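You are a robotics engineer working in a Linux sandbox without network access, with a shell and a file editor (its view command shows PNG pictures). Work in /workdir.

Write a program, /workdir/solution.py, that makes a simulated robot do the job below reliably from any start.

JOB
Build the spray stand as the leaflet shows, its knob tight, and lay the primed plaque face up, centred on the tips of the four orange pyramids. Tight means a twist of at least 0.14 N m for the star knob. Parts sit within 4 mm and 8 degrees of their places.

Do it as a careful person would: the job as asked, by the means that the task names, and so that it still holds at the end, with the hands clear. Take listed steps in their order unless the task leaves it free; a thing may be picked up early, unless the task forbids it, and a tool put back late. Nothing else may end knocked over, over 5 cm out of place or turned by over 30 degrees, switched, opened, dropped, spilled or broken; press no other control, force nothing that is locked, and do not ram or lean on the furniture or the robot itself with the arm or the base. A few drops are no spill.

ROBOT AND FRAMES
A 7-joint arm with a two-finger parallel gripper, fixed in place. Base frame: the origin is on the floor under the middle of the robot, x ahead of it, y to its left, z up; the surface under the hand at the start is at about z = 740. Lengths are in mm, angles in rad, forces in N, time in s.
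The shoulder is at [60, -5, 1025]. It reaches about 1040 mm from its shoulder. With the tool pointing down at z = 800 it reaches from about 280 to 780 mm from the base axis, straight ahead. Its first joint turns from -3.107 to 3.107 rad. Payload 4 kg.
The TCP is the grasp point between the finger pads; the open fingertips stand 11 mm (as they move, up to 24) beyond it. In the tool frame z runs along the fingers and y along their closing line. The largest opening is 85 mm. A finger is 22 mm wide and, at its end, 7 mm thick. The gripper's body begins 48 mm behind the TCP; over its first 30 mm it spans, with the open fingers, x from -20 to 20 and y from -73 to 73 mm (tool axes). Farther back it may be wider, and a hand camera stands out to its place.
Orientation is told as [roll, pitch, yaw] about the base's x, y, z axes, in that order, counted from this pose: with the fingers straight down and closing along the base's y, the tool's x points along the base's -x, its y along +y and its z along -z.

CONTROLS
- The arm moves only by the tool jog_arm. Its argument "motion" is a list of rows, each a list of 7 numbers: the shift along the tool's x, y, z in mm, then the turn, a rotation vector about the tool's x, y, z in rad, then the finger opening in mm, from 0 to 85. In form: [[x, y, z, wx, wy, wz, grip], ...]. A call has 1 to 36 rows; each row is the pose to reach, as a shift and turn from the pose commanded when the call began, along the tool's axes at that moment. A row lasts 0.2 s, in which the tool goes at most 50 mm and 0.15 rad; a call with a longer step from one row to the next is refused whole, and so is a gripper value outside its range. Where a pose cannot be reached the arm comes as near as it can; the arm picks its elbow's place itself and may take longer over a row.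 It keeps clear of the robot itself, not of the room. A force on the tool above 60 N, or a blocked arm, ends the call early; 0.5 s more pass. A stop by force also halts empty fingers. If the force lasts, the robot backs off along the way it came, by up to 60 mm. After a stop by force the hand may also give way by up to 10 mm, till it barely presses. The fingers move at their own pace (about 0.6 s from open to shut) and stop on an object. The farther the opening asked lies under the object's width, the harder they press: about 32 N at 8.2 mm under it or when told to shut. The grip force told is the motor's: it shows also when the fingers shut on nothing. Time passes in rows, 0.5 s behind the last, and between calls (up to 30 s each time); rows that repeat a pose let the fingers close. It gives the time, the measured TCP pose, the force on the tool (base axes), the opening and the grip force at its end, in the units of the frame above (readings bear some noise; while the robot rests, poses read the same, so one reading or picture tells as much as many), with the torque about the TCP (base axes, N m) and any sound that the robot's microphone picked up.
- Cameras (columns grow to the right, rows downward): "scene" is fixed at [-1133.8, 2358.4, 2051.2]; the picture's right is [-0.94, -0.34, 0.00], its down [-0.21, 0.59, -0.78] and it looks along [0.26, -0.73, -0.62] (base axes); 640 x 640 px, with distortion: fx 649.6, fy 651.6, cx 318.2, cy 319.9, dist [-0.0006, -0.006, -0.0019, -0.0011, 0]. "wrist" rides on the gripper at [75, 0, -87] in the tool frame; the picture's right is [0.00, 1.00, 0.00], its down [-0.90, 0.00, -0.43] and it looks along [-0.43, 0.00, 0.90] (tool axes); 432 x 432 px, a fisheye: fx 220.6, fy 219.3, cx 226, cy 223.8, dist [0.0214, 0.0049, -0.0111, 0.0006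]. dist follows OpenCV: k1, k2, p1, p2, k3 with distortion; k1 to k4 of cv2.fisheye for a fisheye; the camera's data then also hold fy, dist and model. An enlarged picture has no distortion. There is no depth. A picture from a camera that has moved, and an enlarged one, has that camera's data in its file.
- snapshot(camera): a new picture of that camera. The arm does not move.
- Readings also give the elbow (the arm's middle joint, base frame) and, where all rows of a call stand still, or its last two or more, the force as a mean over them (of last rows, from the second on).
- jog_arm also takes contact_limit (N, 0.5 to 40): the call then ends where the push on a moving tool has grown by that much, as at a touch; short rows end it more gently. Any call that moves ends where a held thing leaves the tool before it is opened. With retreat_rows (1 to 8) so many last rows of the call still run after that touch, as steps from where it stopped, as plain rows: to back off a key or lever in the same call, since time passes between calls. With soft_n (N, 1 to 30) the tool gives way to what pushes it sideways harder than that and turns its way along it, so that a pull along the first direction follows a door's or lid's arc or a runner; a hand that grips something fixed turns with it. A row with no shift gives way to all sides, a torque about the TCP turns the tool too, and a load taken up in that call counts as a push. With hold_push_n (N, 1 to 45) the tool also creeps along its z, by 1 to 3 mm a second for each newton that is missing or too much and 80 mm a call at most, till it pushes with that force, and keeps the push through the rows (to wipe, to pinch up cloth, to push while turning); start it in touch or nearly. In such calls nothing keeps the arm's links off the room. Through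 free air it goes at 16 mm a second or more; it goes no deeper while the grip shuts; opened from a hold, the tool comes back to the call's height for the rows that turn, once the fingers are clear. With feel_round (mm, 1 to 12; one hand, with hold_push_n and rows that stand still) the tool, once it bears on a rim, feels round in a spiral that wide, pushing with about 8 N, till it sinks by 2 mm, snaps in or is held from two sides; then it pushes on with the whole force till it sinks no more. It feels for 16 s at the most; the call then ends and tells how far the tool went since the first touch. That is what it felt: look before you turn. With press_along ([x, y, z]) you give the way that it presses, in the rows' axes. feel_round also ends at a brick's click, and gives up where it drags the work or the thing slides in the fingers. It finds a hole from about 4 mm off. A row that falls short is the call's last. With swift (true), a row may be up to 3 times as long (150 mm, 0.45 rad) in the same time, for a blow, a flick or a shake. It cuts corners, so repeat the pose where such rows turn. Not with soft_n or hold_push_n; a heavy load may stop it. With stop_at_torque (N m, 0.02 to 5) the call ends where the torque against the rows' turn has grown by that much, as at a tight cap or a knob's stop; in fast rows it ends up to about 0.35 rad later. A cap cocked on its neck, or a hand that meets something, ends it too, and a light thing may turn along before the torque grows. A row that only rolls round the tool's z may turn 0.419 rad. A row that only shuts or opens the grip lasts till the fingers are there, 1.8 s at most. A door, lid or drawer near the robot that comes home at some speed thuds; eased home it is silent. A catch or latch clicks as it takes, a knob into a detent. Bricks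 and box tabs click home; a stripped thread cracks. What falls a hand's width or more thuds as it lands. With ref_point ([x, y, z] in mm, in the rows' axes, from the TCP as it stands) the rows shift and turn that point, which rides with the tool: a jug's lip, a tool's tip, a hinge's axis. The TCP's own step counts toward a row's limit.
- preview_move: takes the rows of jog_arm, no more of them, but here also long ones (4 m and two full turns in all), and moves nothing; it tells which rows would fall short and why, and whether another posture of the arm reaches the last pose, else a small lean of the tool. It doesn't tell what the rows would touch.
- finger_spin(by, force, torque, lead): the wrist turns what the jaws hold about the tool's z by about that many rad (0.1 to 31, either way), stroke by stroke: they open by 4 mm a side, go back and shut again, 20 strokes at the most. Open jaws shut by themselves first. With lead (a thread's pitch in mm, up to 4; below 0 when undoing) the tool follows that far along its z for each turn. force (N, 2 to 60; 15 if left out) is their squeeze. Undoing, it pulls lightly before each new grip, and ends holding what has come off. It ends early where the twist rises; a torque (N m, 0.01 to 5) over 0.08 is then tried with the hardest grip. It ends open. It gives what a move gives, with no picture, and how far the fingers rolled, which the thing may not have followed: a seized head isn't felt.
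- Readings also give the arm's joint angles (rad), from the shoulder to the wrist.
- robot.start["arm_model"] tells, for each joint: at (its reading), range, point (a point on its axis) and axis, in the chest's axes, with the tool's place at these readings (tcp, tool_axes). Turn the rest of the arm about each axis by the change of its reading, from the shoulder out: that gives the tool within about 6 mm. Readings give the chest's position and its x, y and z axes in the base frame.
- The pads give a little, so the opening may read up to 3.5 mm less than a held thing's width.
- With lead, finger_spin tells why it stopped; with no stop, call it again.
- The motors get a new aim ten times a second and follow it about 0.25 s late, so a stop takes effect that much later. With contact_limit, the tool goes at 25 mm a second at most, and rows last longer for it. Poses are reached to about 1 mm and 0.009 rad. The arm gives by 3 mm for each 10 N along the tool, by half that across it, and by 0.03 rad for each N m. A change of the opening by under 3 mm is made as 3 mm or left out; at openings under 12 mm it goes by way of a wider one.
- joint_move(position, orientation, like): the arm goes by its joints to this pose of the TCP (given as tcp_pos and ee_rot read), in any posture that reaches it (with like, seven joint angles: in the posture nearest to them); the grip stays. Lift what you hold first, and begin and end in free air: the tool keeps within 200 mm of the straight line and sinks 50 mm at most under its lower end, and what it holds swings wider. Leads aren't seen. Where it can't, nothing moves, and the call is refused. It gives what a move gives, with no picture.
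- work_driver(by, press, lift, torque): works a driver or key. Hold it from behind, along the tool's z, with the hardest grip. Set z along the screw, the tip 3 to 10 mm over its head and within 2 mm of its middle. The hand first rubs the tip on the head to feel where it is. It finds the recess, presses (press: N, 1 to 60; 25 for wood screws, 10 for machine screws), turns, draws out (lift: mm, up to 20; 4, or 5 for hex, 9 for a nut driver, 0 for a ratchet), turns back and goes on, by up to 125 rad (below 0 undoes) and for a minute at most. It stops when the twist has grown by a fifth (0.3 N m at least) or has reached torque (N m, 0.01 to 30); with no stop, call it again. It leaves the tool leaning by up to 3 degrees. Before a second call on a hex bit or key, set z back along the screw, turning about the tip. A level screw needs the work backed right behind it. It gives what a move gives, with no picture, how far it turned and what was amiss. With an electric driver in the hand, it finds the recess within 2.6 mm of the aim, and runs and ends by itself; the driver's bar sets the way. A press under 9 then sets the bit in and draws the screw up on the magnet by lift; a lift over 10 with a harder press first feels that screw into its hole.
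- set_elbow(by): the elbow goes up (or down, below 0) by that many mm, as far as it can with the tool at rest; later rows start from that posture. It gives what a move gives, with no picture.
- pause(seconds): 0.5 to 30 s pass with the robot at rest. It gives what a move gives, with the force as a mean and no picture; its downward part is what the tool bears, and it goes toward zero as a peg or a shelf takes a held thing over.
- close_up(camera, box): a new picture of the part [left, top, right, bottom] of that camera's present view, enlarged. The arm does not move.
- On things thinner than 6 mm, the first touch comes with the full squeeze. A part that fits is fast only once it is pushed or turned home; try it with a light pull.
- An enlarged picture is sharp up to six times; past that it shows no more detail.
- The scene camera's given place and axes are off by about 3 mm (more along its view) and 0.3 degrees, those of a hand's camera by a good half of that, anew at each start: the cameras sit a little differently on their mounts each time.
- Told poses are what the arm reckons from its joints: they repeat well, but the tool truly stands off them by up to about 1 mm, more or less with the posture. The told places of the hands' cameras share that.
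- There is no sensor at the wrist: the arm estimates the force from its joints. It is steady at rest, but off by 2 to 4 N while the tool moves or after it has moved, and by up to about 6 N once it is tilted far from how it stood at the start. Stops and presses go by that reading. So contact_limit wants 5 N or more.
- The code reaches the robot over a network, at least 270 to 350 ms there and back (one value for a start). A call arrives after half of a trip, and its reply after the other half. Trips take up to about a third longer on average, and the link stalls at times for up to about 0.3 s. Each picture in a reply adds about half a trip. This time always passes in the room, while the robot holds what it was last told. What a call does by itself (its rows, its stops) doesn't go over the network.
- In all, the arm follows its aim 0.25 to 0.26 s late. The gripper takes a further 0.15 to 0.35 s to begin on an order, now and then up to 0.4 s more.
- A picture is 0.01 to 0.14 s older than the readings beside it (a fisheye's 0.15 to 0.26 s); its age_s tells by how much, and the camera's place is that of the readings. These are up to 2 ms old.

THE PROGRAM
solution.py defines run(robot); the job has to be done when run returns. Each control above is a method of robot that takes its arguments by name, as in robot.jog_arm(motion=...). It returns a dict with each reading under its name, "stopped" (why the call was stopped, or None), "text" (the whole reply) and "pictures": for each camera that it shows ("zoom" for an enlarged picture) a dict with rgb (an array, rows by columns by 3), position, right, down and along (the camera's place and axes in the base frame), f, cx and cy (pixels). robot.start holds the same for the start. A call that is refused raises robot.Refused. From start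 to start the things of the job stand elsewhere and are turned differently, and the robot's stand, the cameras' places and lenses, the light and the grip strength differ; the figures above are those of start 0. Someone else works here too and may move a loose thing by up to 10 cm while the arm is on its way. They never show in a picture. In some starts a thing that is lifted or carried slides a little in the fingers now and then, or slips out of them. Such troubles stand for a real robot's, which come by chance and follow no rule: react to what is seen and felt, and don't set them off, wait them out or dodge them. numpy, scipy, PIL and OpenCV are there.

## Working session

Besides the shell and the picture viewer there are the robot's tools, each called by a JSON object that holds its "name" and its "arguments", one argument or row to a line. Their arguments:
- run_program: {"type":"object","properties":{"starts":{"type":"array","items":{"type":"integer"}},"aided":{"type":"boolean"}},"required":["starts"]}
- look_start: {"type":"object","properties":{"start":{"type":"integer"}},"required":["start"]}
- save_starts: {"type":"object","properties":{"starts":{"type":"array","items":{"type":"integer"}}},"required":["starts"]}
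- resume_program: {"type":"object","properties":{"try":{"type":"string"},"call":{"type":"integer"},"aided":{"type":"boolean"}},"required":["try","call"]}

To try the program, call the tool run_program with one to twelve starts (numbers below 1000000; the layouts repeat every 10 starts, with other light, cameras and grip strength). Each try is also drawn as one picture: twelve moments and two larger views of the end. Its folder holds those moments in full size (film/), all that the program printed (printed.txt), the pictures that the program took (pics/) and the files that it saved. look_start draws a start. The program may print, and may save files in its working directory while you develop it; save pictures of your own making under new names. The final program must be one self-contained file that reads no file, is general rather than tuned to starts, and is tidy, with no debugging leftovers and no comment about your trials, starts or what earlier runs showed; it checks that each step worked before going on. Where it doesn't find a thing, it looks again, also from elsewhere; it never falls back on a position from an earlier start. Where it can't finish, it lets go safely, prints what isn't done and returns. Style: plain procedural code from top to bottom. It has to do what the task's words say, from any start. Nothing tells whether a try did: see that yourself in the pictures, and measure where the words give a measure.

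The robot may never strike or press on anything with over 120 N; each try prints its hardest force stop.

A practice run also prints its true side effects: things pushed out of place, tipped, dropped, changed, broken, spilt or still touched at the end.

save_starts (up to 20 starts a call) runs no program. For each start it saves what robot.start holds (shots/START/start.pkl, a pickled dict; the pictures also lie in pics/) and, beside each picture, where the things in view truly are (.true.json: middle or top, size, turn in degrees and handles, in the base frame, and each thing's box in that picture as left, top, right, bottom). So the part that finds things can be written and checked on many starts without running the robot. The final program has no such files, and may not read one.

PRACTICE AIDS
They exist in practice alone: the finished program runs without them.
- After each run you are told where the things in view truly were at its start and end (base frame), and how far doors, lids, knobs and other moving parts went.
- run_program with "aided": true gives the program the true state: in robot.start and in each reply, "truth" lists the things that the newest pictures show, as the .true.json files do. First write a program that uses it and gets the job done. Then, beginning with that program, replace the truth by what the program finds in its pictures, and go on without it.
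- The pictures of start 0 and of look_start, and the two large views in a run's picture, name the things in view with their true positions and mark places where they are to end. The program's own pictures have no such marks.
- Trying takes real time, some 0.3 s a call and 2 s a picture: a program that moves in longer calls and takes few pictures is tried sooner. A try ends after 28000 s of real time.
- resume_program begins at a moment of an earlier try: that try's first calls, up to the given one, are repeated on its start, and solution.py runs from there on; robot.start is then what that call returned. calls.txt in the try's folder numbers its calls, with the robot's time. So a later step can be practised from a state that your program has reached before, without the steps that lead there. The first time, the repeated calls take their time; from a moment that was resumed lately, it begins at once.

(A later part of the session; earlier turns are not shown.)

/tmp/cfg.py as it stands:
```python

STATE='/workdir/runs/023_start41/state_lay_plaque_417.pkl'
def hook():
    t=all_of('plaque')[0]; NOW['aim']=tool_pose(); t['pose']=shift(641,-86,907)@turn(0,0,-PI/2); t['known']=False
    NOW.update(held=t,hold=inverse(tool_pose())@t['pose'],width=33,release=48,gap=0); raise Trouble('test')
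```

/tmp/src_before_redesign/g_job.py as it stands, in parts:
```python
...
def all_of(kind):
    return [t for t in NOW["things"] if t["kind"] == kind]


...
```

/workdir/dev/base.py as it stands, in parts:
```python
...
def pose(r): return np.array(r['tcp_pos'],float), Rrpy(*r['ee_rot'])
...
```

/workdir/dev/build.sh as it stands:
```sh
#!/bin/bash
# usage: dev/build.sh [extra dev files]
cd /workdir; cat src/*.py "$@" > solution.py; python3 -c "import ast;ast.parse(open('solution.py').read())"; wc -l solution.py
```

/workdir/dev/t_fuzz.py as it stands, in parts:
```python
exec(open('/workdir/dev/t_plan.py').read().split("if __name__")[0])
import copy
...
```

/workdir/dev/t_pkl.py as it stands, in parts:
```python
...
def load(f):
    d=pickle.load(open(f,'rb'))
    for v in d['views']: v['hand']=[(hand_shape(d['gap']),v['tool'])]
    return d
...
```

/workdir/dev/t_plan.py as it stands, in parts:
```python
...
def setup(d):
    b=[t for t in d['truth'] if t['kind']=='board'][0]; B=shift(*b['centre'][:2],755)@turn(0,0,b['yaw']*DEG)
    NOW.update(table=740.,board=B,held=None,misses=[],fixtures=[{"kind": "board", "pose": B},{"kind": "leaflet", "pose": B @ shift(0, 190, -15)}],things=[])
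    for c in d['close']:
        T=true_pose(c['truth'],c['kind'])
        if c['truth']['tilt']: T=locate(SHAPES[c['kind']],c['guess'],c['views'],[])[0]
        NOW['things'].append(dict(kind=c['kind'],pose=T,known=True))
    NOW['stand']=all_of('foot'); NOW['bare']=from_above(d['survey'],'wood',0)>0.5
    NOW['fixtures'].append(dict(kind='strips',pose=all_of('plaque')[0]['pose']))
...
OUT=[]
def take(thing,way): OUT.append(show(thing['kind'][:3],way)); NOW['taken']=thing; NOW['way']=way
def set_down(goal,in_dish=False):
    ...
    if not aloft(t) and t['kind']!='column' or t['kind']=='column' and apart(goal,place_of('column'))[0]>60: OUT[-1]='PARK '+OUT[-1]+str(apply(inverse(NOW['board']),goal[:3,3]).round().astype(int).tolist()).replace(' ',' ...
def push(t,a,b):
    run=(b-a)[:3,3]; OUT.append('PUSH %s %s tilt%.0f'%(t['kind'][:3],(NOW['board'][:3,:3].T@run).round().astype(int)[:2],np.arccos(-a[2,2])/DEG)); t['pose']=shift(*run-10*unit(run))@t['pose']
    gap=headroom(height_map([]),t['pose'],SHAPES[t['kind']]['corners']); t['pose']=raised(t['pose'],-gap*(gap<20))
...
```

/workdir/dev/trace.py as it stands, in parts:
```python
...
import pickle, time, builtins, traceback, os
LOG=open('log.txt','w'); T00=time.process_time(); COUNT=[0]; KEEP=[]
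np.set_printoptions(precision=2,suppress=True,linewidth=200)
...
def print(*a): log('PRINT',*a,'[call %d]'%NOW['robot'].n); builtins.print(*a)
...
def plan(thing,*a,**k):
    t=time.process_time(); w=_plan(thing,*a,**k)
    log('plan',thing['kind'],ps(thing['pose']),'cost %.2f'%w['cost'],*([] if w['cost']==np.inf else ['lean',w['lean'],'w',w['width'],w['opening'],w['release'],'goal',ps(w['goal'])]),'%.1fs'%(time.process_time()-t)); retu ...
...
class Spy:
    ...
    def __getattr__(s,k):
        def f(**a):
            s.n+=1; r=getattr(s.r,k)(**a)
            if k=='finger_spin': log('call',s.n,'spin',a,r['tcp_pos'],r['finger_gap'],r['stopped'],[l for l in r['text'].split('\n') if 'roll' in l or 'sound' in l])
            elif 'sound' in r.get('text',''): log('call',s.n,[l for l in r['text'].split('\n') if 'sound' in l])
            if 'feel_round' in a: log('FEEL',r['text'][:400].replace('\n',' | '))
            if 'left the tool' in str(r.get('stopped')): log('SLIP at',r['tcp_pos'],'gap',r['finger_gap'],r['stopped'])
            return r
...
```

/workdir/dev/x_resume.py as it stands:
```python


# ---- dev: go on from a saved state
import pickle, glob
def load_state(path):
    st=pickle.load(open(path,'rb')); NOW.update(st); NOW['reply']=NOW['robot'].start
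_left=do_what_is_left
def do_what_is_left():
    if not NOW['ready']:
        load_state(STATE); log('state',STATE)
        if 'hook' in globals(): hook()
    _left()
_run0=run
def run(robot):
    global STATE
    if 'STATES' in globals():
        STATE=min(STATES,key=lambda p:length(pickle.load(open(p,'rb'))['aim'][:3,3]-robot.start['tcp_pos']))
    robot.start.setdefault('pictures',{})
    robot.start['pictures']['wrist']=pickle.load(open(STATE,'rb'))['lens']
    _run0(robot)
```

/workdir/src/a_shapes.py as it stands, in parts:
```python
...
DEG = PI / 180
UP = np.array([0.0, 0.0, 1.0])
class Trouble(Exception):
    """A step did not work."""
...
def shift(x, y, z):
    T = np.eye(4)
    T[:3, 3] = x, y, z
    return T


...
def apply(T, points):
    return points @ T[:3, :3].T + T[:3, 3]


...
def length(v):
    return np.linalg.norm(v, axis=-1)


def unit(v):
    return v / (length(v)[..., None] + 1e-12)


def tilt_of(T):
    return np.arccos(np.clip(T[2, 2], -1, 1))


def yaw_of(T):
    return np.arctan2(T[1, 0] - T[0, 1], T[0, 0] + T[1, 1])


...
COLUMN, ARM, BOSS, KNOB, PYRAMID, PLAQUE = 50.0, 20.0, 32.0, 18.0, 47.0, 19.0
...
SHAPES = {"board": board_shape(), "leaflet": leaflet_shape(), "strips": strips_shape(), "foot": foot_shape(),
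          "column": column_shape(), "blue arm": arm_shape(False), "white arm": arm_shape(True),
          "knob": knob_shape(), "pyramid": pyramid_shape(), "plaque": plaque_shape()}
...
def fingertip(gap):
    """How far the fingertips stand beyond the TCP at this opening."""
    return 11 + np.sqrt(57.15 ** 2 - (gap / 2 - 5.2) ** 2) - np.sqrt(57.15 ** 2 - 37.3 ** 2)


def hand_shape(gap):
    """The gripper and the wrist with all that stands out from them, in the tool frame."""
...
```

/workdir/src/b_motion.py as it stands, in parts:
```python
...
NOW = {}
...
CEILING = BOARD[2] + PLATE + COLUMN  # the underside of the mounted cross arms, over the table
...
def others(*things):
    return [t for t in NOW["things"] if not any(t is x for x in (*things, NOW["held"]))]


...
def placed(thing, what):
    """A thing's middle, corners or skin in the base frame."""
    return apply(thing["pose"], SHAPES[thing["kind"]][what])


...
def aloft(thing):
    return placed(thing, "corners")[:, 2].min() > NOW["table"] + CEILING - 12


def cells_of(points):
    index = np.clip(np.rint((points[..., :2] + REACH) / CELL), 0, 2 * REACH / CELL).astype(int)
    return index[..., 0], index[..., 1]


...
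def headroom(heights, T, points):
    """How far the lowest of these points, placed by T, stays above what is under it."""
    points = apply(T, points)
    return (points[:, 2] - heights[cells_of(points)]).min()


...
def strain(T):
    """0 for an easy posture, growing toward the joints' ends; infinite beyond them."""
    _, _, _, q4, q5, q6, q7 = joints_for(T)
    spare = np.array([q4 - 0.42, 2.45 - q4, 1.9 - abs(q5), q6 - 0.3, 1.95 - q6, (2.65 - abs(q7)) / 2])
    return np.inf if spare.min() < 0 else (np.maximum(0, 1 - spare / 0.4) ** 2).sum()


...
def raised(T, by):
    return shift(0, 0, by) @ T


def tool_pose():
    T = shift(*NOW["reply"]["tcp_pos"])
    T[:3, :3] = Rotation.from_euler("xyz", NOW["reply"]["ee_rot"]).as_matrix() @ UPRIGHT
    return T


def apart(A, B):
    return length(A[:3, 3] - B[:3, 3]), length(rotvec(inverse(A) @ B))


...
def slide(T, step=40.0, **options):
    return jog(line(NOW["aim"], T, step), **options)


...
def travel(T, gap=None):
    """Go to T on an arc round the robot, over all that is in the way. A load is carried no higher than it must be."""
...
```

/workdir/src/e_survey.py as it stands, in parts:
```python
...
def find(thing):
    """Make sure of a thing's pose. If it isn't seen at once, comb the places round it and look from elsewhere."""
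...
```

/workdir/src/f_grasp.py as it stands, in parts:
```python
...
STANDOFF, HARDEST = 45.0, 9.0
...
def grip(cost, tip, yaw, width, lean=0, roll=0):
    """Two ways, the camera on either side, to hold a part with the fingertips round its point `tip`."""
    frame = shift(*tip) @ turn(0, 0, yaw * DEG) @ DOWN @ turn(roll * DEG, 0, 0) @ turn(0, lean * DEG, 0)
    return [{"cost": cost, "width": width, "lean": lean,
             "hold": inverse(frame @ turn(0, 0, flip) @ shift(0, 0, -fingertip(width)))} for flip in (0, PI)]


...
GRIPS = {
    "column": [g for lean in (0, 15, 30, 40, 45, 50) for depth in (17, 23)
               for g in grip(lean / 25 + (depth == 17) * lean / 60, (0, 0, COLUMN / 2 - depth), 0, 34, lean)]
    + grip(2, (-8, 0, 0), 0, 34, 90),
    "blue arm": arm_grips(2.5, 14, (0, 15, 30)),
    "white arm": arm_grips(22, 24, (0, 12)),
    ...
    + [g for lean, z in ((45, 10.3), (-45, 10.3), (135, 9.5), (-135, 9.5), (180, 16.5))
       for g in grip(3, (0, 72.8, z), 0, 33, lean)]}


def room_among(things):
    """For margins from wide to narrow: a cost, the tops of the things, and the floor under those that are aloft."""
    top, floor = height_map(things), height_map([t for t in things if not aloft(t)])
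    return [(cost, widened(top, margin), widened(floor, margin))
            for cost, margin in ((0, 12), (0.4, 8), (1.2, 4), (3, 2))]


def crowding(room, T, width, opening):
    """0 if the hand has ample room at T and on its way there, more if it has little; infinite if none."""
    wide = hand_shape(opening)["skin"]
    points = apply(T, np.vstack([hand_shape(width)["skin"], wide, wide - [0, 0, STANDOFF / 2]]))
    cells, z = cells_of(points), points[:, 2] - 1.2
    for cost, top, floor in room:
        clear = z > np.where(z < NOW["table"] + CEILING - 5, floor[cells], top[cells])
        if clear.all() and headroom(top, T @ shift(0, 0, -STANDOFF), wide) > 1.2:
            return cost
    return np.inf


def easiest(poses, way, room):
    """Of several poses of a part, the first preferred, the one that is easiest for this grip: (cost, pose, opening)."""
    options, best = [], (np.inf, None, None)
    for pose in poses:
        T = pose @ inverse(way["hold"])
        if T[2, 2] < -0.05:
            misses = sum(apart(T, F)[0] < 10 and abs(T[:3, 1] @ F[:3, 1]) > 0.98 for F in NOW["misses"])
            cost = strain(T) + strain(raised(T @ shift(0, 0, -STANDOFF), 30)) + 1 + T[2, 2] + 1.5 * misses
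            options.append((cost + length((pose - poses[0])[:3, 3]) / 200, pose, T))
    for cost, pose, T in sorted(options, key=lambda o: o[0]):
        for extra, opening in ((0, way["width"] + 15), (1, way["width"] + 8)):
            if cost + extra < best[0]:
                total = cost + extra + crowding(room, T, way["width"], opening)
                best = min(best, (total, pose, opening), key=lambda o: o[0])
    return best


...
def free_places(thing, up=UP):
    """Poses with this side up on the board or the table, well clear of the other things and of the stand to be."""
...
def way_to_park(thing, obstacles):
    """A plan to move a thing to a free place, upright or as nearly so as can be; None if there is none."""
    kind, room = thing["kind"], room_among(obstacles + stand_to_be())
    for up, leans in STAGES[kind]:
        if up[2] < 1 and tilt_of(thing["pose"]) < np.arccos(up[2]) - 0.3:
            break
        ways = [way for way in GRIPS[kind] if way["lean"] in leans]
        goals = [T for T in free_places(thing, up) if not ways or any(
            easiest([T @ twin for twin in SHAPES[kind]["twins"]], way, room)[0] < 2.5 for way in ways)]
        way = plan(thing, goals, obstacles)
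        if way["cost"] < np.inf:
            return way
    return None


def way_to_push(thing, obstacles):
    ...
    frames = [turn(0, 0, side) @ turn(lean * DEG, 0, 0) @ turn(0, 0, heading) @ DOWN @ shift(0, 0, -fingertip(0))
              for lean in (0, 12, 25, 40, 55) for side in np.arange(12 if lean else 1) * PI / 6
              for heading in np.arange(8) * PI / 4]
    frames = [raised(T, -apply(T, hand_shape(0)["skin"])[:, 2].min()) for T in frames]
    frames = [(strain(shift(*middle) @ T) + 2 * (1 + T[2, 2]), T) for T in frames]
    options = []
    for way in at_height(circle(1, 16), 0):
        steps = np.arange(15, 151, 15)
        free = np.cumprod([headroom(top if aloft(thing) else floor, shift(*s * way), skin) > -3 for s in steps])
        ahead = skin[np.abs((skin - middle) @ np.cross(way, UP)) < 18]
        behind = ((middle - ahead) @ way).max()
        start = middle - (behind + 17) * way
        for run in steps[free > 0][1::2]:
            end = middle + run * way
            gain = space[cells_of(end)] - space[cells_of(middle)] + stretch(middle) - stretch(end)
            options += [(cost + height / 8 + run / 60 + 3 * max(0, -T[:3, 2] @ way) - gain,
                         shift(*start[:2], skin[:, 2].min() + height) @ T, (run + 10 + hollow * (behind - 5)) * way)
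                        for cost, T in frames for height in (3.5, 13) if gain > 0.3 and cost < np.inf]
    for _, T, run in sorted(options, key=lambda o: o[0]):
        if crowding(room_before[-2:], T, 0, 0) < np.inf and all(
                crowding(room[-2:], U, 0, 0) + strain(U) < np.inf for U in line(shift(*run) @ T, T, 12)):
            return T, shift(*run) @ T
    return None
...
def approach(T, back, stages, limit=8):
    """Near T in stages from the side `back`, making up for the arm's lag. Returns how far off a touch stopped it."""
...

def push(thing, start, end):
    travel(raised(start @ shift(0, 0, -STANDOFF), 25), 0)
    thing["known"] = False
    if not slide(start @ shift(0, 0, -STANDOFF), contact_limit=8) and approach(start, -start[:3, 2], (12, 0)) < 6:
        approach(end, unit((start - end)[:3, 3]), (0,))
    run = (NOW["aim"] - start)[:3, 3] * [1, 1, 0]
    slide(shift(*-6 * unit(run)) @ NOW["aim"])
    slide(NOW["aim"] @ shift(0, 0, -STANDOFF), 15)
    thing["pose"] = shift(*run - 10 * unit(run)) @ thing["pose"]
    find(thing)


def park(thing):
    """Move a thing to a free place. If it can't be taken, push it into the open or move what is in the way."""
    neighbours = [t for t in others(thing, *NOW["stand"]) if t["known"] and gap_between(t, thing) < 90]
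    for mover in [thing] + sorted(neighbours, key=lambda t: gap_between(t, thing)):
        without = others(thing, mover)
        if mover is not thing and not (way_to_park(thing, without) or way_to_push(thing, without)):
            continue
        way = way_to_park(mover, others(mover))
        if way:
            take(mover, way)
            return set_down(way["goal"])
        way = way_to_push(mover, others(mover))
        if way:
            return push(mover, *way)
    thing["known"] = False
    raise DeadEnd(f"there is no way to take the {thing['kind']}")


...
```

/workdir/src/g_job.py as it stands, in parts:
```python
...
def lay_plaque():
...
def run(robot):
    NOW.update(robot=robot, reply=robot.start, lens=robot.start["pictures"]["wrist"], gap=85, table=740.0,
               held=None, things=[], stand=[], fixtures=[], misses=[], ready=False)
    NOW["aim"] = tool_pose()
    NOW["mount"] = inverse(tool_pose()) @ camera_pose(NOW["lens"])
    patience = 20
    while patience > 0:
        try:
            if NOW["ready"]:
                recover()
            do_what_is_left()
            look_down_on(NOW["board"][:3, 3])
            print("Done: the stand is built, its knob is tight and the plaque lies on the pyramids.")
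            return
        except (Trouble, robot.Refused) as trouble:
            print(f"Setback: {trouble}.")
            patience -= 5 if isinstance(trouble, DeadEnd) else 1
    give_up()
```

```bash
cd /workdir && python3 - <<'E'
p='src/f_grasp.py'; s=open(p).read()
s=s.replace('''       for g in grip(3, (0, 72.8, z), 0, 33, lean)]}
''','''       for g in grip(3, (0, 72.8, z), 0, 33, lean)]
    # A plaque on edge is held across its thickness.
    + [g for side in (1, -1) for cost, x, y, yaw in (
        (3, 51, -10, 90), (4, 51, -50, 90), (4, 53, 40, 90), (4.5, 50, -66, 45), (4.5, 52, 68, 135))
       for g in grip(cost, (side * x, y, PLAQUE / 2), side * yaw, PLAQUE, 0, 90)]}
''')
old=s[s.index("def crowding("):s.index("def easiest(")]
new='''def clearance(points, top, floor):
    """Like headroom, but low points may pass under what is aloft."""
    cells, z = cells_of(points), points[:, 2]
    return (z - np.where(z < NOW["table"] + CEILING - 4, floor[cells], top[cells])).min()


def crowding(room, T, width, opening):
    """0 if the hand has ample room at T and on its way there, more if it has little; infinite if none."""
    wide = hand_shape(opening)["skin"]
    points = apply(T, np.vstack([hand_shape(width)["skin"], wide, wide - [0, 0, STANDOFF / 2]]))
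    for cost, top, floor in room:
        if clearance(points, top, floor) > 1.2 and headroom(top, T @ shift(0, 0, -STANDOFF), wide) > 1.2:
            return cost
    return np.inf


def misses_at(T):
    """How often the hand has failed at about this pose."""
    return sum(apart(T, F)[0] < 10 and abs(T[:3, 1] @ F[:3, 1]) > 0.98 for F in NOW["misses"])


'''
s=s.replace(old,new)
s=s.replace('''            misses = sum(apart(T, F)[0] < 10 and abs(T[:3, 1] @ F[:3, 1]) > 0.98 for F in NOW["misses"])
            cost = strain(T) + strain(raised(T @ shift(0, 0, -STANDOFF), 30)) + 1 + T[2, 2] + 1.5 * misses
''','''            cost = strain(T) + strain(raised(T @ shift(0, 0, -STANDOFF), 30)) + 1 + T[2, 2] + 1.5 * misses_at(T)
''')
s=s.replace('''        if up[2] < 1 and tilt_of(thing["pose"]) < np.arccos(up[2]) - 0.3:''','''        if up[2] < 1 and tilt_of(thing["pose"]) < np.arccos(up[2]) * (0.4 if SHAPES[kind]["large"] else 1) - 0.3:''')
s=s.replace('''        free = np.cumprod([headroom(top if aloft(thing) else floor, shift(*s * way), skin) > -3 for s in steps])
''','''        free = np.cumprod([clearance(skin + s * way, top, floor) > -3 for s in steps])
        free *= all(length(start - F[:3, 3]) > 1e9 for F in NOW["misses"]) if False else 1
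''').replace('''        free *= all(length(start - F[:3, 3]) > 1e9 for F in NOW["misses"]) if False else 1
''','')
s=s.replace('''        start = middle - (behind + 17) * way
        for run in steps[free > 0][1::2]:''','''        start = middle - (behind + 17) * way
        if any(length((start - F[:3, 3])[:2]) < 20 for F in NOW["failed pushes"]):
            continue
        for run in steps[free > 0][1::2]:''')
old=s[s.index("def push("):s.index("def park(")]
new='''def push(thing, start, end):
    before = placed(thing, "middle")
    travel(raised(start @ shift(0, 0, -STANDOFF), 25), 0)
    thing["known"] = False
    if not slide(start @ shift(0, 0, -STANDOFF), contact_limit=8) and approach(start, -start[:3, 2], (12, 0)) < 6:
        approach(end, unit((start - end)[:3, 3]), (0,))
    run = (NOW["aim"] - start)[:3, 3] * [1, 1, 0]
    slide(shift(*-6 * unit(run)) @ NOW["aim"])
    slide(NOW["aim"] @ shift(0, 0, -STANDOFF), 15)
    thing["pose"] = shift(*run - 10 * unit(run)) @ thing["pose"]
    find(thing)
    if length(placed(thing, "middle") - before) < 8:
        NOW["failed pushes"].append(start @ shift(0, 0, fingertip(0)))
        raise Trouble(f"the {thing['kind']} did not give way to a push")


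'''
s=s.replace(old,new)
open(p,'w').write(s)
p='src/g_job.py'; s=open(p).read()
s=s.replace('''fixtures=[], misses=[], ready=False)''','''fixtures=[], misses=[], vain_pushes=[], ready=False)''')
open(p,'w').write(s)
p='src/f_grasp.py'; s=open(p).read(); s=s.replace('"failed pushes"','"vain_pushes"'); open(p,'w').write(s)
s=open('dev/t_plan.py').read().replace("misses=[],","misses=[],vain_pushes=[],"); open('dev/t_plan.py','w').write(s)
s=open('dev/trace.py').read()
s=s.replace("            s.n+=1; r=getattr(s.r,k)(**a)","            if time.time()-WALL>globals().get('MINUTES',25)*60: raise RuntimeError('watchdog')\n            s.n+=1; r=getattr(s.r,k)(**a)").replace("COUNT=[0];","COUNT=[0]; WALL=time.time();")
open('dev/trace.py','w').write(s)
E
cat > /tmp/t_pp.py <<'E'
exec(open('/workdir/dev/t_plan.py').read().split("if __name__")[0])
R='runs/034_start41/'
for name in ('v003_locate_plaque','v010_locate_plaque','v015_locate_plaque','v018_locate_plaque','v027_locate_plaque'):
    NOW.update(pickle.load(open(R+'state_set_pyramids_54.pkl','rb'))); NOW['vain_pushes']=[]
    t=all_of('plaque')[0]; t['pose']=pickle.load(open(R+name+'.pkl','rb'))['T']; OUT.clear()
    room=room_among(others(t))
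    print(name,t['pose'][2,:3],[(k,round(c,1)) for k,w in enumerate(GRIPS['plaque']) for c in [easiest([t['pose']],w,room)[0]] if c<np.inf])
    try:
        for _ in range(4):
            if tilt_of(t['pose'])>0.1: park(t)
    except Trouble as e: print(e)
    print(' | '.join(OUT))
E
python3 /tmp/t_pp.py
```

```text
v003_locate_plaque [-0.85  0.15  0.5 ] [(51, np.float64(0.2)), (53, np.float64(0.6)), (55, np.float64(0.2))]
PARK pla 3.2 l0 tilt90 hand32>0[380,-230,57] | PARK pla 1.4 l15 tilt0 hand75>15[460,-280,-16]
v010_locate_plaque [-0.92  0.11  0.37] [(51, np.float64(0.1)), (53, np.float64(0.1)), (55, np.float64(0.1))]
PARK pla 3.1 l0 tilt90 hand23>0[380,-230,57] | PARK pla 1.4 l15 tilt0 hand75>15[460,-280,-16]
v015_locate_plaque [-0.97  0.1   0.22] [(51, np.float64(0.0)), (53, np.float64(0.0)), (55, np.float64(0.0))]
PARK pla 3.0 l0 tilt90 hand14>0[380,-230,57] | PARK pla 1.4 l15 tilt0 hand75>15[460,-280,-16]
v018_locate_plaque [-1.  0. -0.] [(51, np.float64(1.2)), (53, np.float64(0.0)), (55, np.float64(1.6))]
PARK pla 4.0 l0 tilt90 hand0>0[380,-230,57] | PARK pla 1.4 l15 tilt0 hand75>15[460,-280,-16]
v027_locate_plaque [-1.   -0.   -0.03] [(51, np.float64(0.0)), (53, np.float64(0.0))]
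PARK pla 3.0 l0 tilt90 hand2>0[380,-230,57] | PARK pla 1.4 l15 tilt0 hand75>15[460,-280,-16]
```

```bash
cd /workdir && python3 - <<'E'
p='src/f_grasp.py'; s=open(p).read()
s=s.replace('''            cost = strain(T) + strain(raised(T @ shift(0, 0, -STANDOFF), 30)) + 1 + T[2, 2] + 1.5 * misses_at(T)
''','''            misses = sum(apart(T, F)[0] < 10 and abs(T[:3, 1] @ F[:3, 1]) > 0.98 for F in NOW["misses"])
            slant = 1 + T[2, 2] + 8 * (1 + T[2, 2]) ** 4
            cost = strain(T) + strain(raised(T @ shift(0, 0, -STANDOFF), 30)) + slant + 1.5 * misses
''')
s=s.replace(s[s.index("def misses_at("):s.index("def easiest(")],"")
s=s.replace("for g in grip(3, (0, 72.8, z), 0, 33, lean)]","for g in grip(2, (0, 72.8, z), 0, 33, lean)]")
open(p,'w').write(s)
E
python3 /tmp/t_pp.py | grep PARK; sed -i "s/def load_state(path):/def load_state(path):\n    NOW.setdefault('vain_pushes',[])/" dev/x_resume.py; dev/build.sh dev/x_resume.py /tmp/cfg.py dev/trace.py
```

```text
PARK pla 3.2 l0 tilt90 hand32>0[380,-230,57] | PARK pla 2.6 l30 tilt0 hand60>30[460,-280,-16]
PARK pla 3.1 l0 tilt90 hand23>0[380,-230,57] | PARK pla 2.6 l30 tilt0 hand60>30[460,-280,-16]
PARK pla 3.0 l0 tilt90 hand14>0[380,-230,57] | PARK pla 2.6 l30 tilt0 hand60>30[460,-280,-16]
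PARK pla 4.0 l0 tilt90 hand0>0[380,-230,57] | PARK pla 2.6 l30 tilt0 hand60>30[460,-280,-16]
PARK pla 3.0 l0 tilt90 hand2>0[380,-230,57] | PARK pla 2.6 l30 tilt0 hand60>30[460,-280,-16]
1889 solution.py
```

{"name": "resume_program", "arguments": {
  "try": "023_start41",
  "call": 490
}}

```text
start 41: the program ran to its end; ended at 1616 s after 292 calls; force stops 0; side effects: none; picture: runs/035_start41/film.png
truly, at the start (base frame, mm): square column middle [416.0, -354.0, 765.0], turned -171.0 degrees; blue cross arm middle [627.0, 205.0, 765.0], turned 0.0 degrees; white cross arm middle [627.0, 320.0, 771.0], turned 0.0 degrees; orange pyramid middle [552.0, 108.0, 778.0], turned 120.0 degrees; orange pyramid middle [512.0, -47.0, 778.0], turned -174.0 degrees; orange pyramid middle [709.0, -222.0, 778.0], turned 15.0 degrees; orange pyramid middle [747.0, -63.0, 778.0], turned -157.0 degrees; primed plaque middle [672.0, -360.0, 784.0], turned -90.0 degrees; star knob middle [436.0, -277.0, 749.0], turned 95.0 degrees; stand foot middle [627.0, -50.0, 807.0], turned -90.0 degrees; spray kit board middle [627.0, -50.0, 757.0], turned -90.0 degrees
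truly, at the end (base frame, mm): square column middle [628.0, -50.0, 790.0], turned 135.0 degrees; blue cross arm middle [627.0, -50.0, 825.0], turned -45.0 degrees; white cross arm middle [627.0, -50.0, 831.0], turned 45.0 degrees; orange pyramid middle [678.0, -106.0, 853.0], turned 151.0 degrees; orange pyramid middle [574.0, 12.0, 853.0], turned 30.0 degrees; orange pyramid middle [678.0, 7.0, 853.0], turned 152.0 degrees; orange pyramid middle [575.0, -100.0, 853.0], turned 31.0 degrees; primed plaque middle [630.0, -49.0, 886.0], turned -90.0 degrees; star knob middle [627.0, -50.0, 856.0], turned 132.0 degrees; stand foot middle [627.0, -50.0, 807.0], turned -90.0 degrees; spray kit board middle [627.0, -50.0, 757.0], turned -90.0 degrees
Setback: test.
Setback: the pyramid is not where it was.
Done: the stand is built, its knob is tight and the plaque lies on the pyramids.
```

```bash
cd /workdir; grep -v "  jog\|cost inf" $(ls -d runs/* | tail -1)/log.txt | sed -n 10,50p | cut -c1-170
```

```text
 1182 v007_locate_pyramid share 0.79 [682.7 4.5 830.7 | yaw -87.9 tilt 0.0] d [-2.9 -1.1  0.2] rot [0.  0.  2.1] n 2 1s
 1188 v008_locate_pyramid share 0.85 [574.5 2.8 832.1 | yaw -87.2 tilt 0.0] d [ 3.4 -2.6  2.1] rot [0.  0.  3.1] n 2 1s
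 1188 ==== STEP set_pyramids [] after call 51
 1188 ==== STEP park ['plaque'] after call 51
 1188 plan plaque [662.4 -139.2 830.1 | yaw -68.6 tilt 59.5] cost 3.16 lean 0 w 19.0 34.0 34.0 goal [399.2 -431.6 813.1 | yaw -180.0 tilt 90.0] 0.1s
 1196 v009_near_plaque share 0.84 [662.5 -138.1 830.3 | yaw -68.6 tilt 59.5] d [ 0.1  1.2 -0. ] rot [-0. -0. -0.] n 2 
 1214 v010_hold_plaque share 0.81 [400.2 -432.1 837.8 | yaw 179.9 tilt 90.3] d [-0.   0.  -0.6] rot [ 0.6 -0.   0.3] n 2 gap 18.8
 1228 v011_locate_plaque share 0.80 [399.3 -430.6 812.9 | yaw 180.0 tilt 89.7] d [-0.2  0.1 -0.4] rot [-0.6  0.6 -0.6] n 4 3s
 1228 ==== STEP park ['pyramid'] after call 77
 1228 plan pyramid [568.1 -106.8 830.7 | yaw 33.9 tilt 1.4] cost 1.11 lean 0 w 31 46 46 goal [369.6 -271.6 740.1 | yaw -135.0 tilt 0.0] 0.2s
 1243 v012_near_pyramid share 0.73 [568.3 -105.6 830.7 | yaw -86.0 tilt 1.4] d [ 0.2  1.2 -0. ] rot [-0.  -0.   0.1] n 1 
 1256 v013_hold_pyramid share 0.81 [370.7 -271.7 764.6 | yaw -134.8 tilt 1.5] d [-0.   0.5 -0.3] rot [-1.3 -0.3 -0. ] n 1 gap 31.2
 1268 v014_locate_pyramid share 0.89 [370.4 -271.8 739.6 | yaw -135.1 tilt 0.0] d [ 0.2 -0.2 -0.6] rot [ 0.1  0.5 -0.3] n 2 1s
 1268 ==== STEP park ['plaque'] after call 97
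 1268 plan plaque [399.3 -430.6 812.9 | yaw 180.0 tilt 89.7] cost 2.61 lean 30 w 33 48 48 goal [349.8 -511.6 740.1 | yaw 0.0 tilt 0.0] 0.1s
 1281 v015_near_plaque share 0.70 [407.2 -431.3 813.5 | yaw 175.1 tilt 89.7] d [ 8.   0.1 -0. ] rot [ 0.  -0.  -4.9] n 2 
 1298 v016_hold_plaque share 0.81 [351.8 -512.0 764.0 | yaw 0.3 tilt 5.6] d [ 2.1 -0.   0. ] rot [-0.2  5.9  0.4] n 2 gap 32.0
 1301 v017_hold_plaque share 0.85 [350.6 -511.3 764.0 | yaw 0.0 tilt 0.3] d [ 0.3 -0.  -0.3] rot [0.1 0.1 0.1] n 2 gap 31.6
 1316 v018_locate_plaque share 0.86 [349.6 -512.3 739.8 | yaw 0.1 tilt 0.0] d [-0.2 -0.4 -0.5] rot [-0.1  0.2  0. ] n 4 3s
 1316 ==== STEP park ['pyramid'] after call 125
 1316 plan pyramid [683.7 -117.5 850.9 | yaw 41.6 tilt 40.2] cost 0.17 lean 0 w 30 45 45 goal [409.1 408.4 740.1 | yaw -60.0 tilt 0.0] 0.1s
 1328 v019_near_pyramid share 0.22 [684.7 -117.5 850.9 | yaw -78.5 tilt 40.2] d [ 1. -0. -0.] rot [ 0.   0.  -0.1] n 1 
 1328 PRINT Setback: the pyramid is not where it was. [call 129]
 1334 v020_locate_pyramid share 0.90 [682.9 -103.7 830.0 | yaw 42.7 tilt 0.0] d [  0.4  26.6 -16.2] rot [-40.    3.7   1. ] n 2 1s
 1341 v021_locate_pyramid share 0.87 [682.9 -103.9 829.9 | yaw 42.6 tilt 0.0] d [ 0.1 -0.2 -0.1] rot [ 0.  -0.  -0.1] n 2 1s
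 1341 ==== STEP set_pyramids [] after call 137
 1341 ==== STEP park ['pyramid'] after call 137
 1341 plan pyramid [682.9 -103.9 829.9 | yaw 42.6 tilt 0.0] cost 0.67 lean 0 w 30 45 45 goal [409.1 408.4 740.1 | yaw 165.0 tilt 0.0] 0.2s
 1348 v022_near_pyramid share 0.87 [682.5 -103.9 829.9 | yaw 42.6 tilt 0.0] d [-0.4  0.1 -0. ] rot [-0. -0. -0.] n 1 
 1366 v023_hold_pyramid share 0.84 [407.5 408.8 765.7 | yaw 165.6 tilt 1.3] d [ 0.1 -0.  -1.1] rot [ 0.2 -1.1  0.2] n 1 gap 29.6
 1379 v024_locate_pyramid share 0.86 [409.8 409.0 740.4 | yaw 165.3 tilt 0.0] d [ 0.2  0.6 -0.4] rot [-0.3  0.4  0.1] n 2 1s
 1379 ==== STEP park ['pyramid'] after call 157
 1379 plan pyramid [682.7 4.5 830.7 | yaw -87.9 tilt 0.0] cost 0.67 lean 0 w 30 45 45 goal [389.2 248.4 740.1 | yaw -60.0 tilt 0.0] 0.1s
 1389 v025_near_pyramid share 0.79 [681.3 6.5 830.7 | yaw -87.5 tilt 0.0] d [-1.4  2.  -0. ] rot [ 0.  -0.   0.5] n 1 
 1405 v026_hold_pyramid share 0.77 [388.2 247.1 763.8 | yaw -62.1 tilt 0.8] d [-0.6 -1.1 -2.6] rot [ 0.  -0.5 -2.5] n 1 gap 29.6
 1419 v027_locate_pyramid share 0.87 [389.7 249.5 740.3 | yaw -59.4 tilt 0.0] d [0.6 0.2 0.1] rot [0.  0.3 0.4] n 2 1s
 1419 plan pyramid [574.5 2.8 832.1 | yaw -87.2 tilt 0.0] cost 1.12 lean 0 w 31 46 46 goal [571.0 5.0 829.9 | yaw -89.8 tilt 0.0] 0.1s
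 1425 v028_near_pyramid share 0.73 [574.2 3.9 832.1 | yaw -86.8 tilt 0.0] d [-0.4  1.1 -0. ] rot [-0.  -0.   0.5] n 1 
 1436 v029_hold_pyramid share 0.78 [570.3 5.7 855.1 | yaw -89.6 tilt 2.3] d [ 0.5 -0.2 -0.7] rot [ 0.6  2.4 -0.3] n 1 gap 30.8
 1436 v030_near_stand share 0.84 [627.6 -48.8 755.5 | yaw -89.8 tilt 0.0] d [-0.4  1.4 -0. ] rot [-0. -0. -0.] n 1 
 1449 v031_locate_pyramid share 0.88 [571.0 6.6 829.8 | yaw -90.3 tilt 0.0] d [ 0.1  0.7 -1. ] rot [ 0.   0.2 -0.6] n 2 1s
```

```bash
cd /workdir && grep -A22 "STEP lay_plaque" runs/035_start41/log.txt | cut -c1-170; grep END runs/035_start41/log.txt | cut -c1-90
```

```text
 1563 ==== STEP lay_plaque [] after call 262
 1563 plan plaque [349.6 -512.3 739.8 | yaw 0.1 tilt 0.0] cost 0.13 lean 0 w 33 48 48 goal [628.1 -50.0 877.2 | yaw -89.8 tilt 0.0] 0.1s
 1571   jog 1 None {'contact_limit': 8} err [ 1.5  0.1 -3. ] F [-0.6, 1.2, 0.1] gap 47.6 None
 1571 v044_near_plaque share 0.82 [349.8 -512.1 740.1 | yaw 0.1 tilt 0.0] d [0.2 0.2 0. ] rot [-0. -0. -0.] n 2 
 1573   jog 2 None {'contact_limit': 8} err [ 1.7 -0.4 -3. ] F [-0.9, 2.8, 1.6] gap 47.6 None
 1575   jog 2 None {'contact_limit': 8} err [ 1.6  0.2 -3.3] F [-0.9, 1.2, 2.0] gap 47.6 None
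 1576   jog 2 None {'contact_limit': 8} err [ 2.2 -0.3 -3. ] F [0.1, 0.9, 2.3] gap 47.6 None
 1578   jog 2 0 {} err [ 1.9  0.1 -2.5] F [0.4, 1.4, 4.5] gap 31.6 None
 1588 v045_hold_plaque share 0.86 [627.3 -49.3 903.3 | yaw -89.6 tilt 1.1] d [-0.4  0.5  0.3] rot [0.1 1.5 0.2] n 2 gap 31.6
 1590   jog 2 None {'contact_limit': 6} err [-0.6  1.4  0.9] F [-2.1, 1.8, -0.7] gap 31.6 None
 1591   jog 1 None {'contact_limit': 6} err [-0.1  0.9  0.5] F [-1.0, 2.3, -0.1] gap 31.6 None
 1592   jog 1 None {'contact_limit': 6} err [-0.1  1.2  0.9] F [-1.4, 1.1, 2.8] gap 31.6 None
 1594   jog 2 48 {} err [-0.1  1.2 -0.1] F [-0.6, 0.9, 1.1] gap 48.4 None
 1604 v046_locate_plaque share 0.84 [629.7 -50.1 876.9 | yaw -89.7 tilt 0.0] d [ 1.6 -0.1 -0.9] rot [-0.  -0.1 -0.2] n 8 6s
 1616 PRINT Done: the stand is built, its knob is tight and the plaque lies on the pyramids. [call 292]
 1616 cpu 57 calls 292
 1616 END foot [628.0 -50.2 755.5 | yaw -89.8 tilt 0.0]
 1616 END plaque [629.7 -50.1 876.9 | yaw -89.7 tilt 0.0]
 1616 END blue arm [627.9 -51.2 814.9 | yaw -44.6 tilt 0.0]
 1616 END white arm [628.3 -50.7 815.0 | yaw 45.0 tilt 0.0]
 1616 END column [628.2 -50.1 790.4 | yaw -45.4 tilt 0.0]
 1616 END knob [627.6 -50.1 847.0 | yaw 12.1 tilt 0.0]
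 1616 END pyramid [571.8 -106.1 830.2 | yaw 30.7 tilt 0.0]
 1616 END foot [628.0 -50.2 755.5 | yaw -89.8 tilt 0.0]
 1616 END plaque [629.7 -50.1 876.9 | yaw -89.7 tilt 0.0]
 1616 END blue arm [627.9 -51.2 814.9 | yaw -44.6 tilt 0.0]
 1616 END white arm [628.3 -50.7 815.0 | yaw 45.0 tilt 0.0]
 1616 END column [628.2 -50.1 790.4 | yaw -45.4 tilt 0.0]
 1616 END knob [627.6 -50.1 847.0 | yaw 12.1 tilt 0.0]
 1616 END pyramid [571.8 -106.1 830.2 | yaw 30.7 tilt 0.0]
 1616 END pyramid [684.8 6.9 830.2 | yaw -88.2 tilt 0.0]
 1616 END pyramid [685.0 -106.4 830.6 | yaw -89.3 tilt 0.0]
 1616 END pyramid [571.0 6.6 829.8 | yaw -90.3 tilt 0.0]
```

```bash
cd /workdir && ls runs/025_start41/state* | tr '\n' ' '; grep "STEP\|PRINT" runs/025_start41/log.txt | tail -12 | cut -c1-100; grep "END plaque" runs/025_start41/log.txt; tail -1 runs/025_start41/calls.txt; for r in 028_start43 029_start48; do grep "DROP\|PRINT" runs/$r/log.txt | head -8 | cut -c1-120; done
```

```text
runs/025_start41/state_lay_plaque_148.pkl runs/025_start41/state_set_pyramids_0.pkl runs/025_start41/state_set_pyramids_148.pkl  1983 ==== STEP lay_plaque [] after call 148
 1983 PRINT Setback: the plaque lies face down. [call 148]
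 1983 ==== STEP set_pyramids [] after call 148
 1983 ==== STEP lay_plaque [] after call 148
 1983 PRINT Setback: the plaque lies face down. [call 148]
 1983 ==== STEP set_pyramids [] after call 148
 1983 ==== STEP lay_plaque [] after call 148
 1983 PRINT Setback: the plaque lies face down. [call 148]
 1983 ==== STEP set_pyramids [] after call 148
 1983 ==== STEP lay_plaque [] after call 148
 1983 PRINT Setback: the plaque lies face down. [call 148]
 1987 PRINT Not done: the plaque could not be put in place. [call 149]
 1987 END plaque [706.8 -276.8 785.8 | yaw -76.7 tilt 170.2]
883 1987.3 s jog_arm
  221 DROP blue arm [633.8 -19.7 889.1 | yaw -39.6 tilt 0.2] row 16 of 20
  224 PRINT Setback: the blue arm slipped in the fingers. [call 55]
  596 PRINT Setback: the blue arm was not found. [call 202]
  943 PRINT Setback: the blue arm was not found. [call 339]
 1299 PRINT Setback: the blue arm was not found. [call 475]
 1639 PRINT Setback: the blue arm was not found. [call 612]
 1645 PRINT Not done: the blue arm, the white arm, the knob, the pyramids, the plaque could not be put in place. [call 6
  138 DROP column [362.7 -590.6 904.0 | yaw -87.7 tilt 0.2] row 23 of 26
  142 PRINT Setback: the column slipped in the fingers. [call 13]
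  313 DROP blue arm [385.3 -575.7 889.9 | yaw 92.8 tilt 0.2] row 17 of 20
  317 PRINT Setback: the blue arm slipped in the fingers. [call 102]
  650 PRINT Setback: the blue arm was not found. [call 240]
  974 PRINT Setback: the blue arm was not found. [call 372]
 1297 PRINT Setback: the blue arm was not found. [call 504]
 1623 PRINT Setback: the blue arm was not found. [call 636]
```

```bash
cd /workdir && cat > /tmp/cfg.py <<'E'

STATE='/workdir/runs/022_start48/state_lay_plaque_315.pkl'
def hook():
    t=all_of('plaque')[0]; NOW['aim']=tool_pose()
    for up in ((1,0,0),-UP):
        way=plan(t,free_places(t,up),others(t)); take(t,way); set_down(way['goal'])
E
ls runs/022_start48/state_lay*; dev/build.sh dev/x_resume.py /tmp/cfg.py dev/trace.py
```

```text
runs/022_start48/state_lay_plaque_315.pkl
1890 solution.py
```

{"name": "resume_program", "arguments": {
  "try": "022_start48",
  "call": 315
}}

```text
start 48: the program ran to its end; ended at 753 s after 0 calls; force stops 0; side effects: none; picture: runs/036_start48/film.png
truly, at the start (base frame, mm): square column middle [27.0, -643.0, 765.0], turned -111.0 degrees; blue cross arm middle [553.0, -405.0, 765.0], turned -45.0 degrees; white cross arm middle [634.0, -323.0, 771.0], turned -45.0 degrees; orange pyramid middle [431.0, -420.0, 778.0], turned 75.0 degrees; orange pyramid middle [161.0, -596.0, 778.0], turned 89.0 degrees; orange pyramid middle [435.0, -695.0, 778.0], turned -136.0 degrees; orange pyramid middle [507.0, -497.0, 778.0], turned 146.0 degrees; primed plaque middle [185.0, -836.0, 784.0], turned -135.0 degrees; star knob middle [17.0, -724.0, 764.0], turned -159.0 degrees; stand foot middle [373.0, -585.0, 807.0], turned -135.0 degrees; spray kit board middle [373.0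, -585.0, 757.0], turned -135.0 degrees
truly, at the end (base frame, mm): square column middle [373.0, -584.0, 790.0], turned 180.0 degrees; blue cross arm middle [373.0, -585.0, 825.0], turned -90.0 degrees; white cross arm middle [372.0, -585.0, 831.0], turned 0.0 degrees; orange pyramid middle [368.0, -501.0, 853.0], turned 105.0 degrees; orange pyramid middle [368.0, -661.0, 853.0], turned 106.0 degrees; orange pyramid middle [288.0, -580.0, 853.0], turned 105.0 degrees; orange pyramid middle [447.0, -581.0, 853.0], turned 105.0 degrees; primed plaque middle [185.0, -836.0, 784.0], turned -135.0 degrees; star knob middle [372.0, -585.0, 856.0], turned -14.0 degrees; stand foot middle [372.0, -585.0, 807.0], turned -135.0 degrees; spray kit board middle [373.0, -585.0, 757.0], turned -135.0 degrees; packing board middle [136.0, -652.0, 607.0], turned -135.0 degrees; spray stand leaflet middle [539.0, -826.0, 873.0], turned -136.0 degrees
Traceback (most recent call last):
  File "solution.py", line 1880, in run
    try: _run(Spy(robot))
         ~~~~^^^^^^^^^^^^
  File "solution.py", line 1796, in run
    _run0(robot)
    ~~~~~^^^^^^^
  File "solution.py", line 1768, in run
    do_what_is_left()
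    ~~~~~~~~~~~~~~~^^
  File "solution.py", line 1787, in do_what_is_left
    if 'hook' in globals(): hook()
                            ~~~~^^
  File "solution.py", line 1802, in hook
    way=plan(t,free_places(t,up),others(t)); take(t,way); set_down(way['goal'])
                                             ~~~~^^^^^^^
  File "solution.py", line 1464, in take
    grasp(thing, way)
    ~~~~~^^^^^^^^^^^^
  File "solution.py", line 1440, in grasp
    kind, T = thing["kind"], way["start"] @ inverse(way["hold"])
                             ~~~^^^^^^^^^
KeyError: 'start'
```

```bash
cd /workdir; grep -v "  jog\|cost inf\|END" $(ls -d runs/* | tail -1)/log.txt | head -40 | cut -c1-170
```

```text
  752 state /workdir/runs/022_start48/state_lay_plaque_315.pkl
  752 PRINT Traceback (most recent call last):
  File "solution.py", line 1880, in run
    try: _run(Spy(robot))
         ~~~~^^^^^^^^^^^^
  File "solution.py", line 1796, in run
    _run0(robot)
    ~~~~~^^^^^^^
  File "solution.py", line 1768, in run
    do_what_is_left()
    ~~~~~~~~~~~~~~~^^
  File "solution.py", line 1787, in do_what_is_left
    if 'hook' in globals(): hook()
                            ~~~~^^
  File "solution.py", line 1802, in hook
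    way=plan(t,free_places(t,up),others(t)); take(t,way); set_down(way['goal'])
                                             ~~~~^^^^^^^
  File "solution.py", line 1464, in take
    grasp(thing, way)
    ~~~~~^^^^^^^^^^^^
  File "solution.py", line 1440, in grasp
    kind, T = thing["kind"], way["start"] @ inverse(way["hold"])
                             ~~~^^^^^^^^^
KeyError: 'start'
 [call 0]
  752 cpu 1 calls 0
```

```bash
cd /workdir && cat > /tmp/cfg.py <<'E'

STATE='/workdir/runs/022_start48/state_lay_plaque_315.pkl'
def hook():
    t=all_of('plaque')[0]; NOW['aim']=tool_pose()
    park(t)
    for up in ((1,0,0),-UP):
        way=plan(t,free_places(t,up),others(t)); take(t,way); set_down(way['goal'])
E
cat > /tmp/t_h.py <<'E'
exec(open('/workdir/dev/t_plan.py').read().split("if __name__")[0]); exec(open('/tmp/cfg.py').read())
NOW.update(pickle.load(open(STATE,'rb'))); NOW['vain_pushes']=[]; tool_pose=lambda: NOW['aim']
hook(); lay_plaque(); print('\n'.join(OUT))
E
python3 /tmp/t_h.py && dev/build.sh dev/x_resume.py /tmp/cfg.py dev/trace.py; ps aux --sort=-%cpu | head -4 | cut -c1-150
```

```text
USER       PID %CPU %MEM    VSZ   RSS TTY      STAT START   TIME COMMAND
root         1  0.3  0.3  66264 13788 ?        S<Ll Dec23   2:41 /process_api --firecracker-init --addr 0.0.0.0:2024 --max-ws-buffer-size 32768 --bloc
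root      7635  0.2  0.0      0     0 ?        I    08:34   0:11 [kdamond.0]Traceback (most recent call last):
  File "/tmp/t_h.py", line 3, in <module>
    hook(); lay_plaque(); print('\n'.join(OUT))
    ~~~~^^
  File "<string>", line 7, in hook
KeyError: 'goal'
```

```bash
cd /workdir && cat > /tmp/t_h.py <<'E'
exec(open('/workdir/dev/t_plan.py').read().split("if __name__")[0]); exec(open('/tmp/cfg.py').read())
NOW.update(pickle.load(open(STATE,'rb'))); NOW['vain_pushes']=[]; tool_pose=lambda: NOW['aim']
t=all_of('plaque')[0]; park(t); print(OUT, t['pose'][:3,3],yaw_of(t['pose'])/DEG); room=room_among(others(t))
for up in ((1,0,0),(-1,0,0)):
  G=free_places(t,up); print(up,len(G))
  for w in GRIPS['plaque']:
    if abs(w['lean'])==45: print(w['lean'],easiest([t['pose']],w,room)[0],easiest(G,w,room)[0])
E
python3 /tmp/t_h.py
```

```text
['PARK pla 2.7 l30[220,-280,-15]'] [  19.64 -543.2   739.63] 135.07991641040678
(1, 0, 0) 71
45 inf inf
45 inf inf
-45 0.35176772185917143 1.6874324159299157
-45 1.1909353317030893 1.0595989162573205
(-1, 0, 0) 72
45 inf 0.35176772185780464
45 inf 1.0149126475884451
-45 0.35176772185917143 inf
-45 1.1909353317030893 inf
```

```bash
cd /workdir && cat > /tmp/cfg.py <<'E'

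STATE='/workdir/runs/022_start48/state_lay_plaque_315.pkl'
def hook():
    t=all_of('plaque')[0]; NOW['aim']=tool_pose()
    park(t); room=room_among(others(t))
    G=[T for up in ((1,0,0),(-1,0,0)) for T in free_places(t,up) if any(easiest([T],w,room)[0]<1 for w in GRIPS['plaque'] if abs(w['lean'])==135)]
    way=plan(t,G,others(t)); take(t,way); set_down(way['goal'])
    way=plan(t,free_places(t,-UP),others(t)); take(t,way); set_down(way['goal'])
E
cat > /tmp/t_h.py <<'E'
exec(open('/workdir/dev/t_plan.py').read().split("if __name__")[0]); exec(open('/tmp/cfg.py').read())
NOW.update(pickle.load(open(STATE,'rb'))); NOW['vain_pushes']=[]; tool_pose=lambda: NOW['aim']
hook(); lay_plaque(); print('\n'.join(OUT))
E
python3 /tmp/t_h.py && dev/build.sh dev/x_resume.py /tmp/cfg.py dev/trace.py
```

```text
PARK pla 2.7 l30[220,-280,-15]
PARK pla 5.2 l-30 tilt90 hand30>60[-413,-193,58]
PARK pla 4.4 l-135 tilt180 hand45>45[-300,-280,4]
PARK pla 3.5 l-135 tilt90 hand45>45[-471,-196,58]
PARK pla 3.9 l-45 tilt0 hand45>45[-360,-280,-15]
PARK pla 0.9 l0[-280,-280,-15]
pla 1.6 l15
1892 solution.py
```

{"name": "resume_program", "arguments": {
  "try": "022_start48",
  "call": 315
}}

```text
start 48: the program ran to its end; ended at 1274 s after 282 calls; force stops 0; side effects: none; picture: runs/037_start48/film.png
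truly, at the start (base frame, mm): square column middle [27.0, -643.0, 765.0], turned -111.0 degrees; blue cross arm middle [553.0, -405.0, 765.0], turned -45.0 degrees; white cross arm middle [634.0, -323.0, 771.0], turned -45.0 degrees; orange pyramid middle [431.0, -420.0, 778.0], turned 75.0 degrees; orange pyramid middle [161.0, -596.0, 778.0], turned 89.0 degrees; orange pyramid middle [435.0, -695.0, 778.0], turned -136.0 degrees; orange pyramid middle [507.0, -497.0, 778.0], turned 146.0 degrees; primed plaque middle [185.0, -836.0, 784.0], turned -135.0 degrees; star knob middle [17.0, -724.0, 764.0], turned -159.0 degrees; stand foot middle [373.0, -585.0, 807.0], turned -135.0 degrees; spray kit board middle [373.0, -585.0, 757.0], turned -135.0 degrees
truly, at the end (base frame, mm): square column middle [373.0, -584.0, 790.0], turned 180.0 degrees; blue cross arm middle [373.0, -585.0, 825.0], turned -90.0 degrees; white cross arm middle [372.0, -585.0, 831.0], turned 0.0 degrees; orange pyramid middle [368.0, -501.0, 853.0], turned 105.0 degrees; orange pyramid middle [368.0, -661.0, 853.0], turned 106.0 degrees; orange pyramid middle [288.0, -580.0, 853.0], turned 105.0 degrees; orange pyramid middle [447.0, -581.0, 853.0], turned 105.0 degrees; primed plaque middle [373.0, -585.0, 886.0], turned -135.0 degrees; star knob middle [372.0, -585.0, 856.0], turned -14.0 degrees; stand foot middle [372.0, -585.0, 807.0], turned -135.0 degrees; spray kit board middle [373.0, -585.0, 757.0], turned -135.0 degrees
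Setback: the plaque is not where it was.
Setback: the plaque is not where it was.
Setback: the fingers missed the plaque.
Done: the stand is built, its knob is tight and the plaque lies on the pyramids.
```

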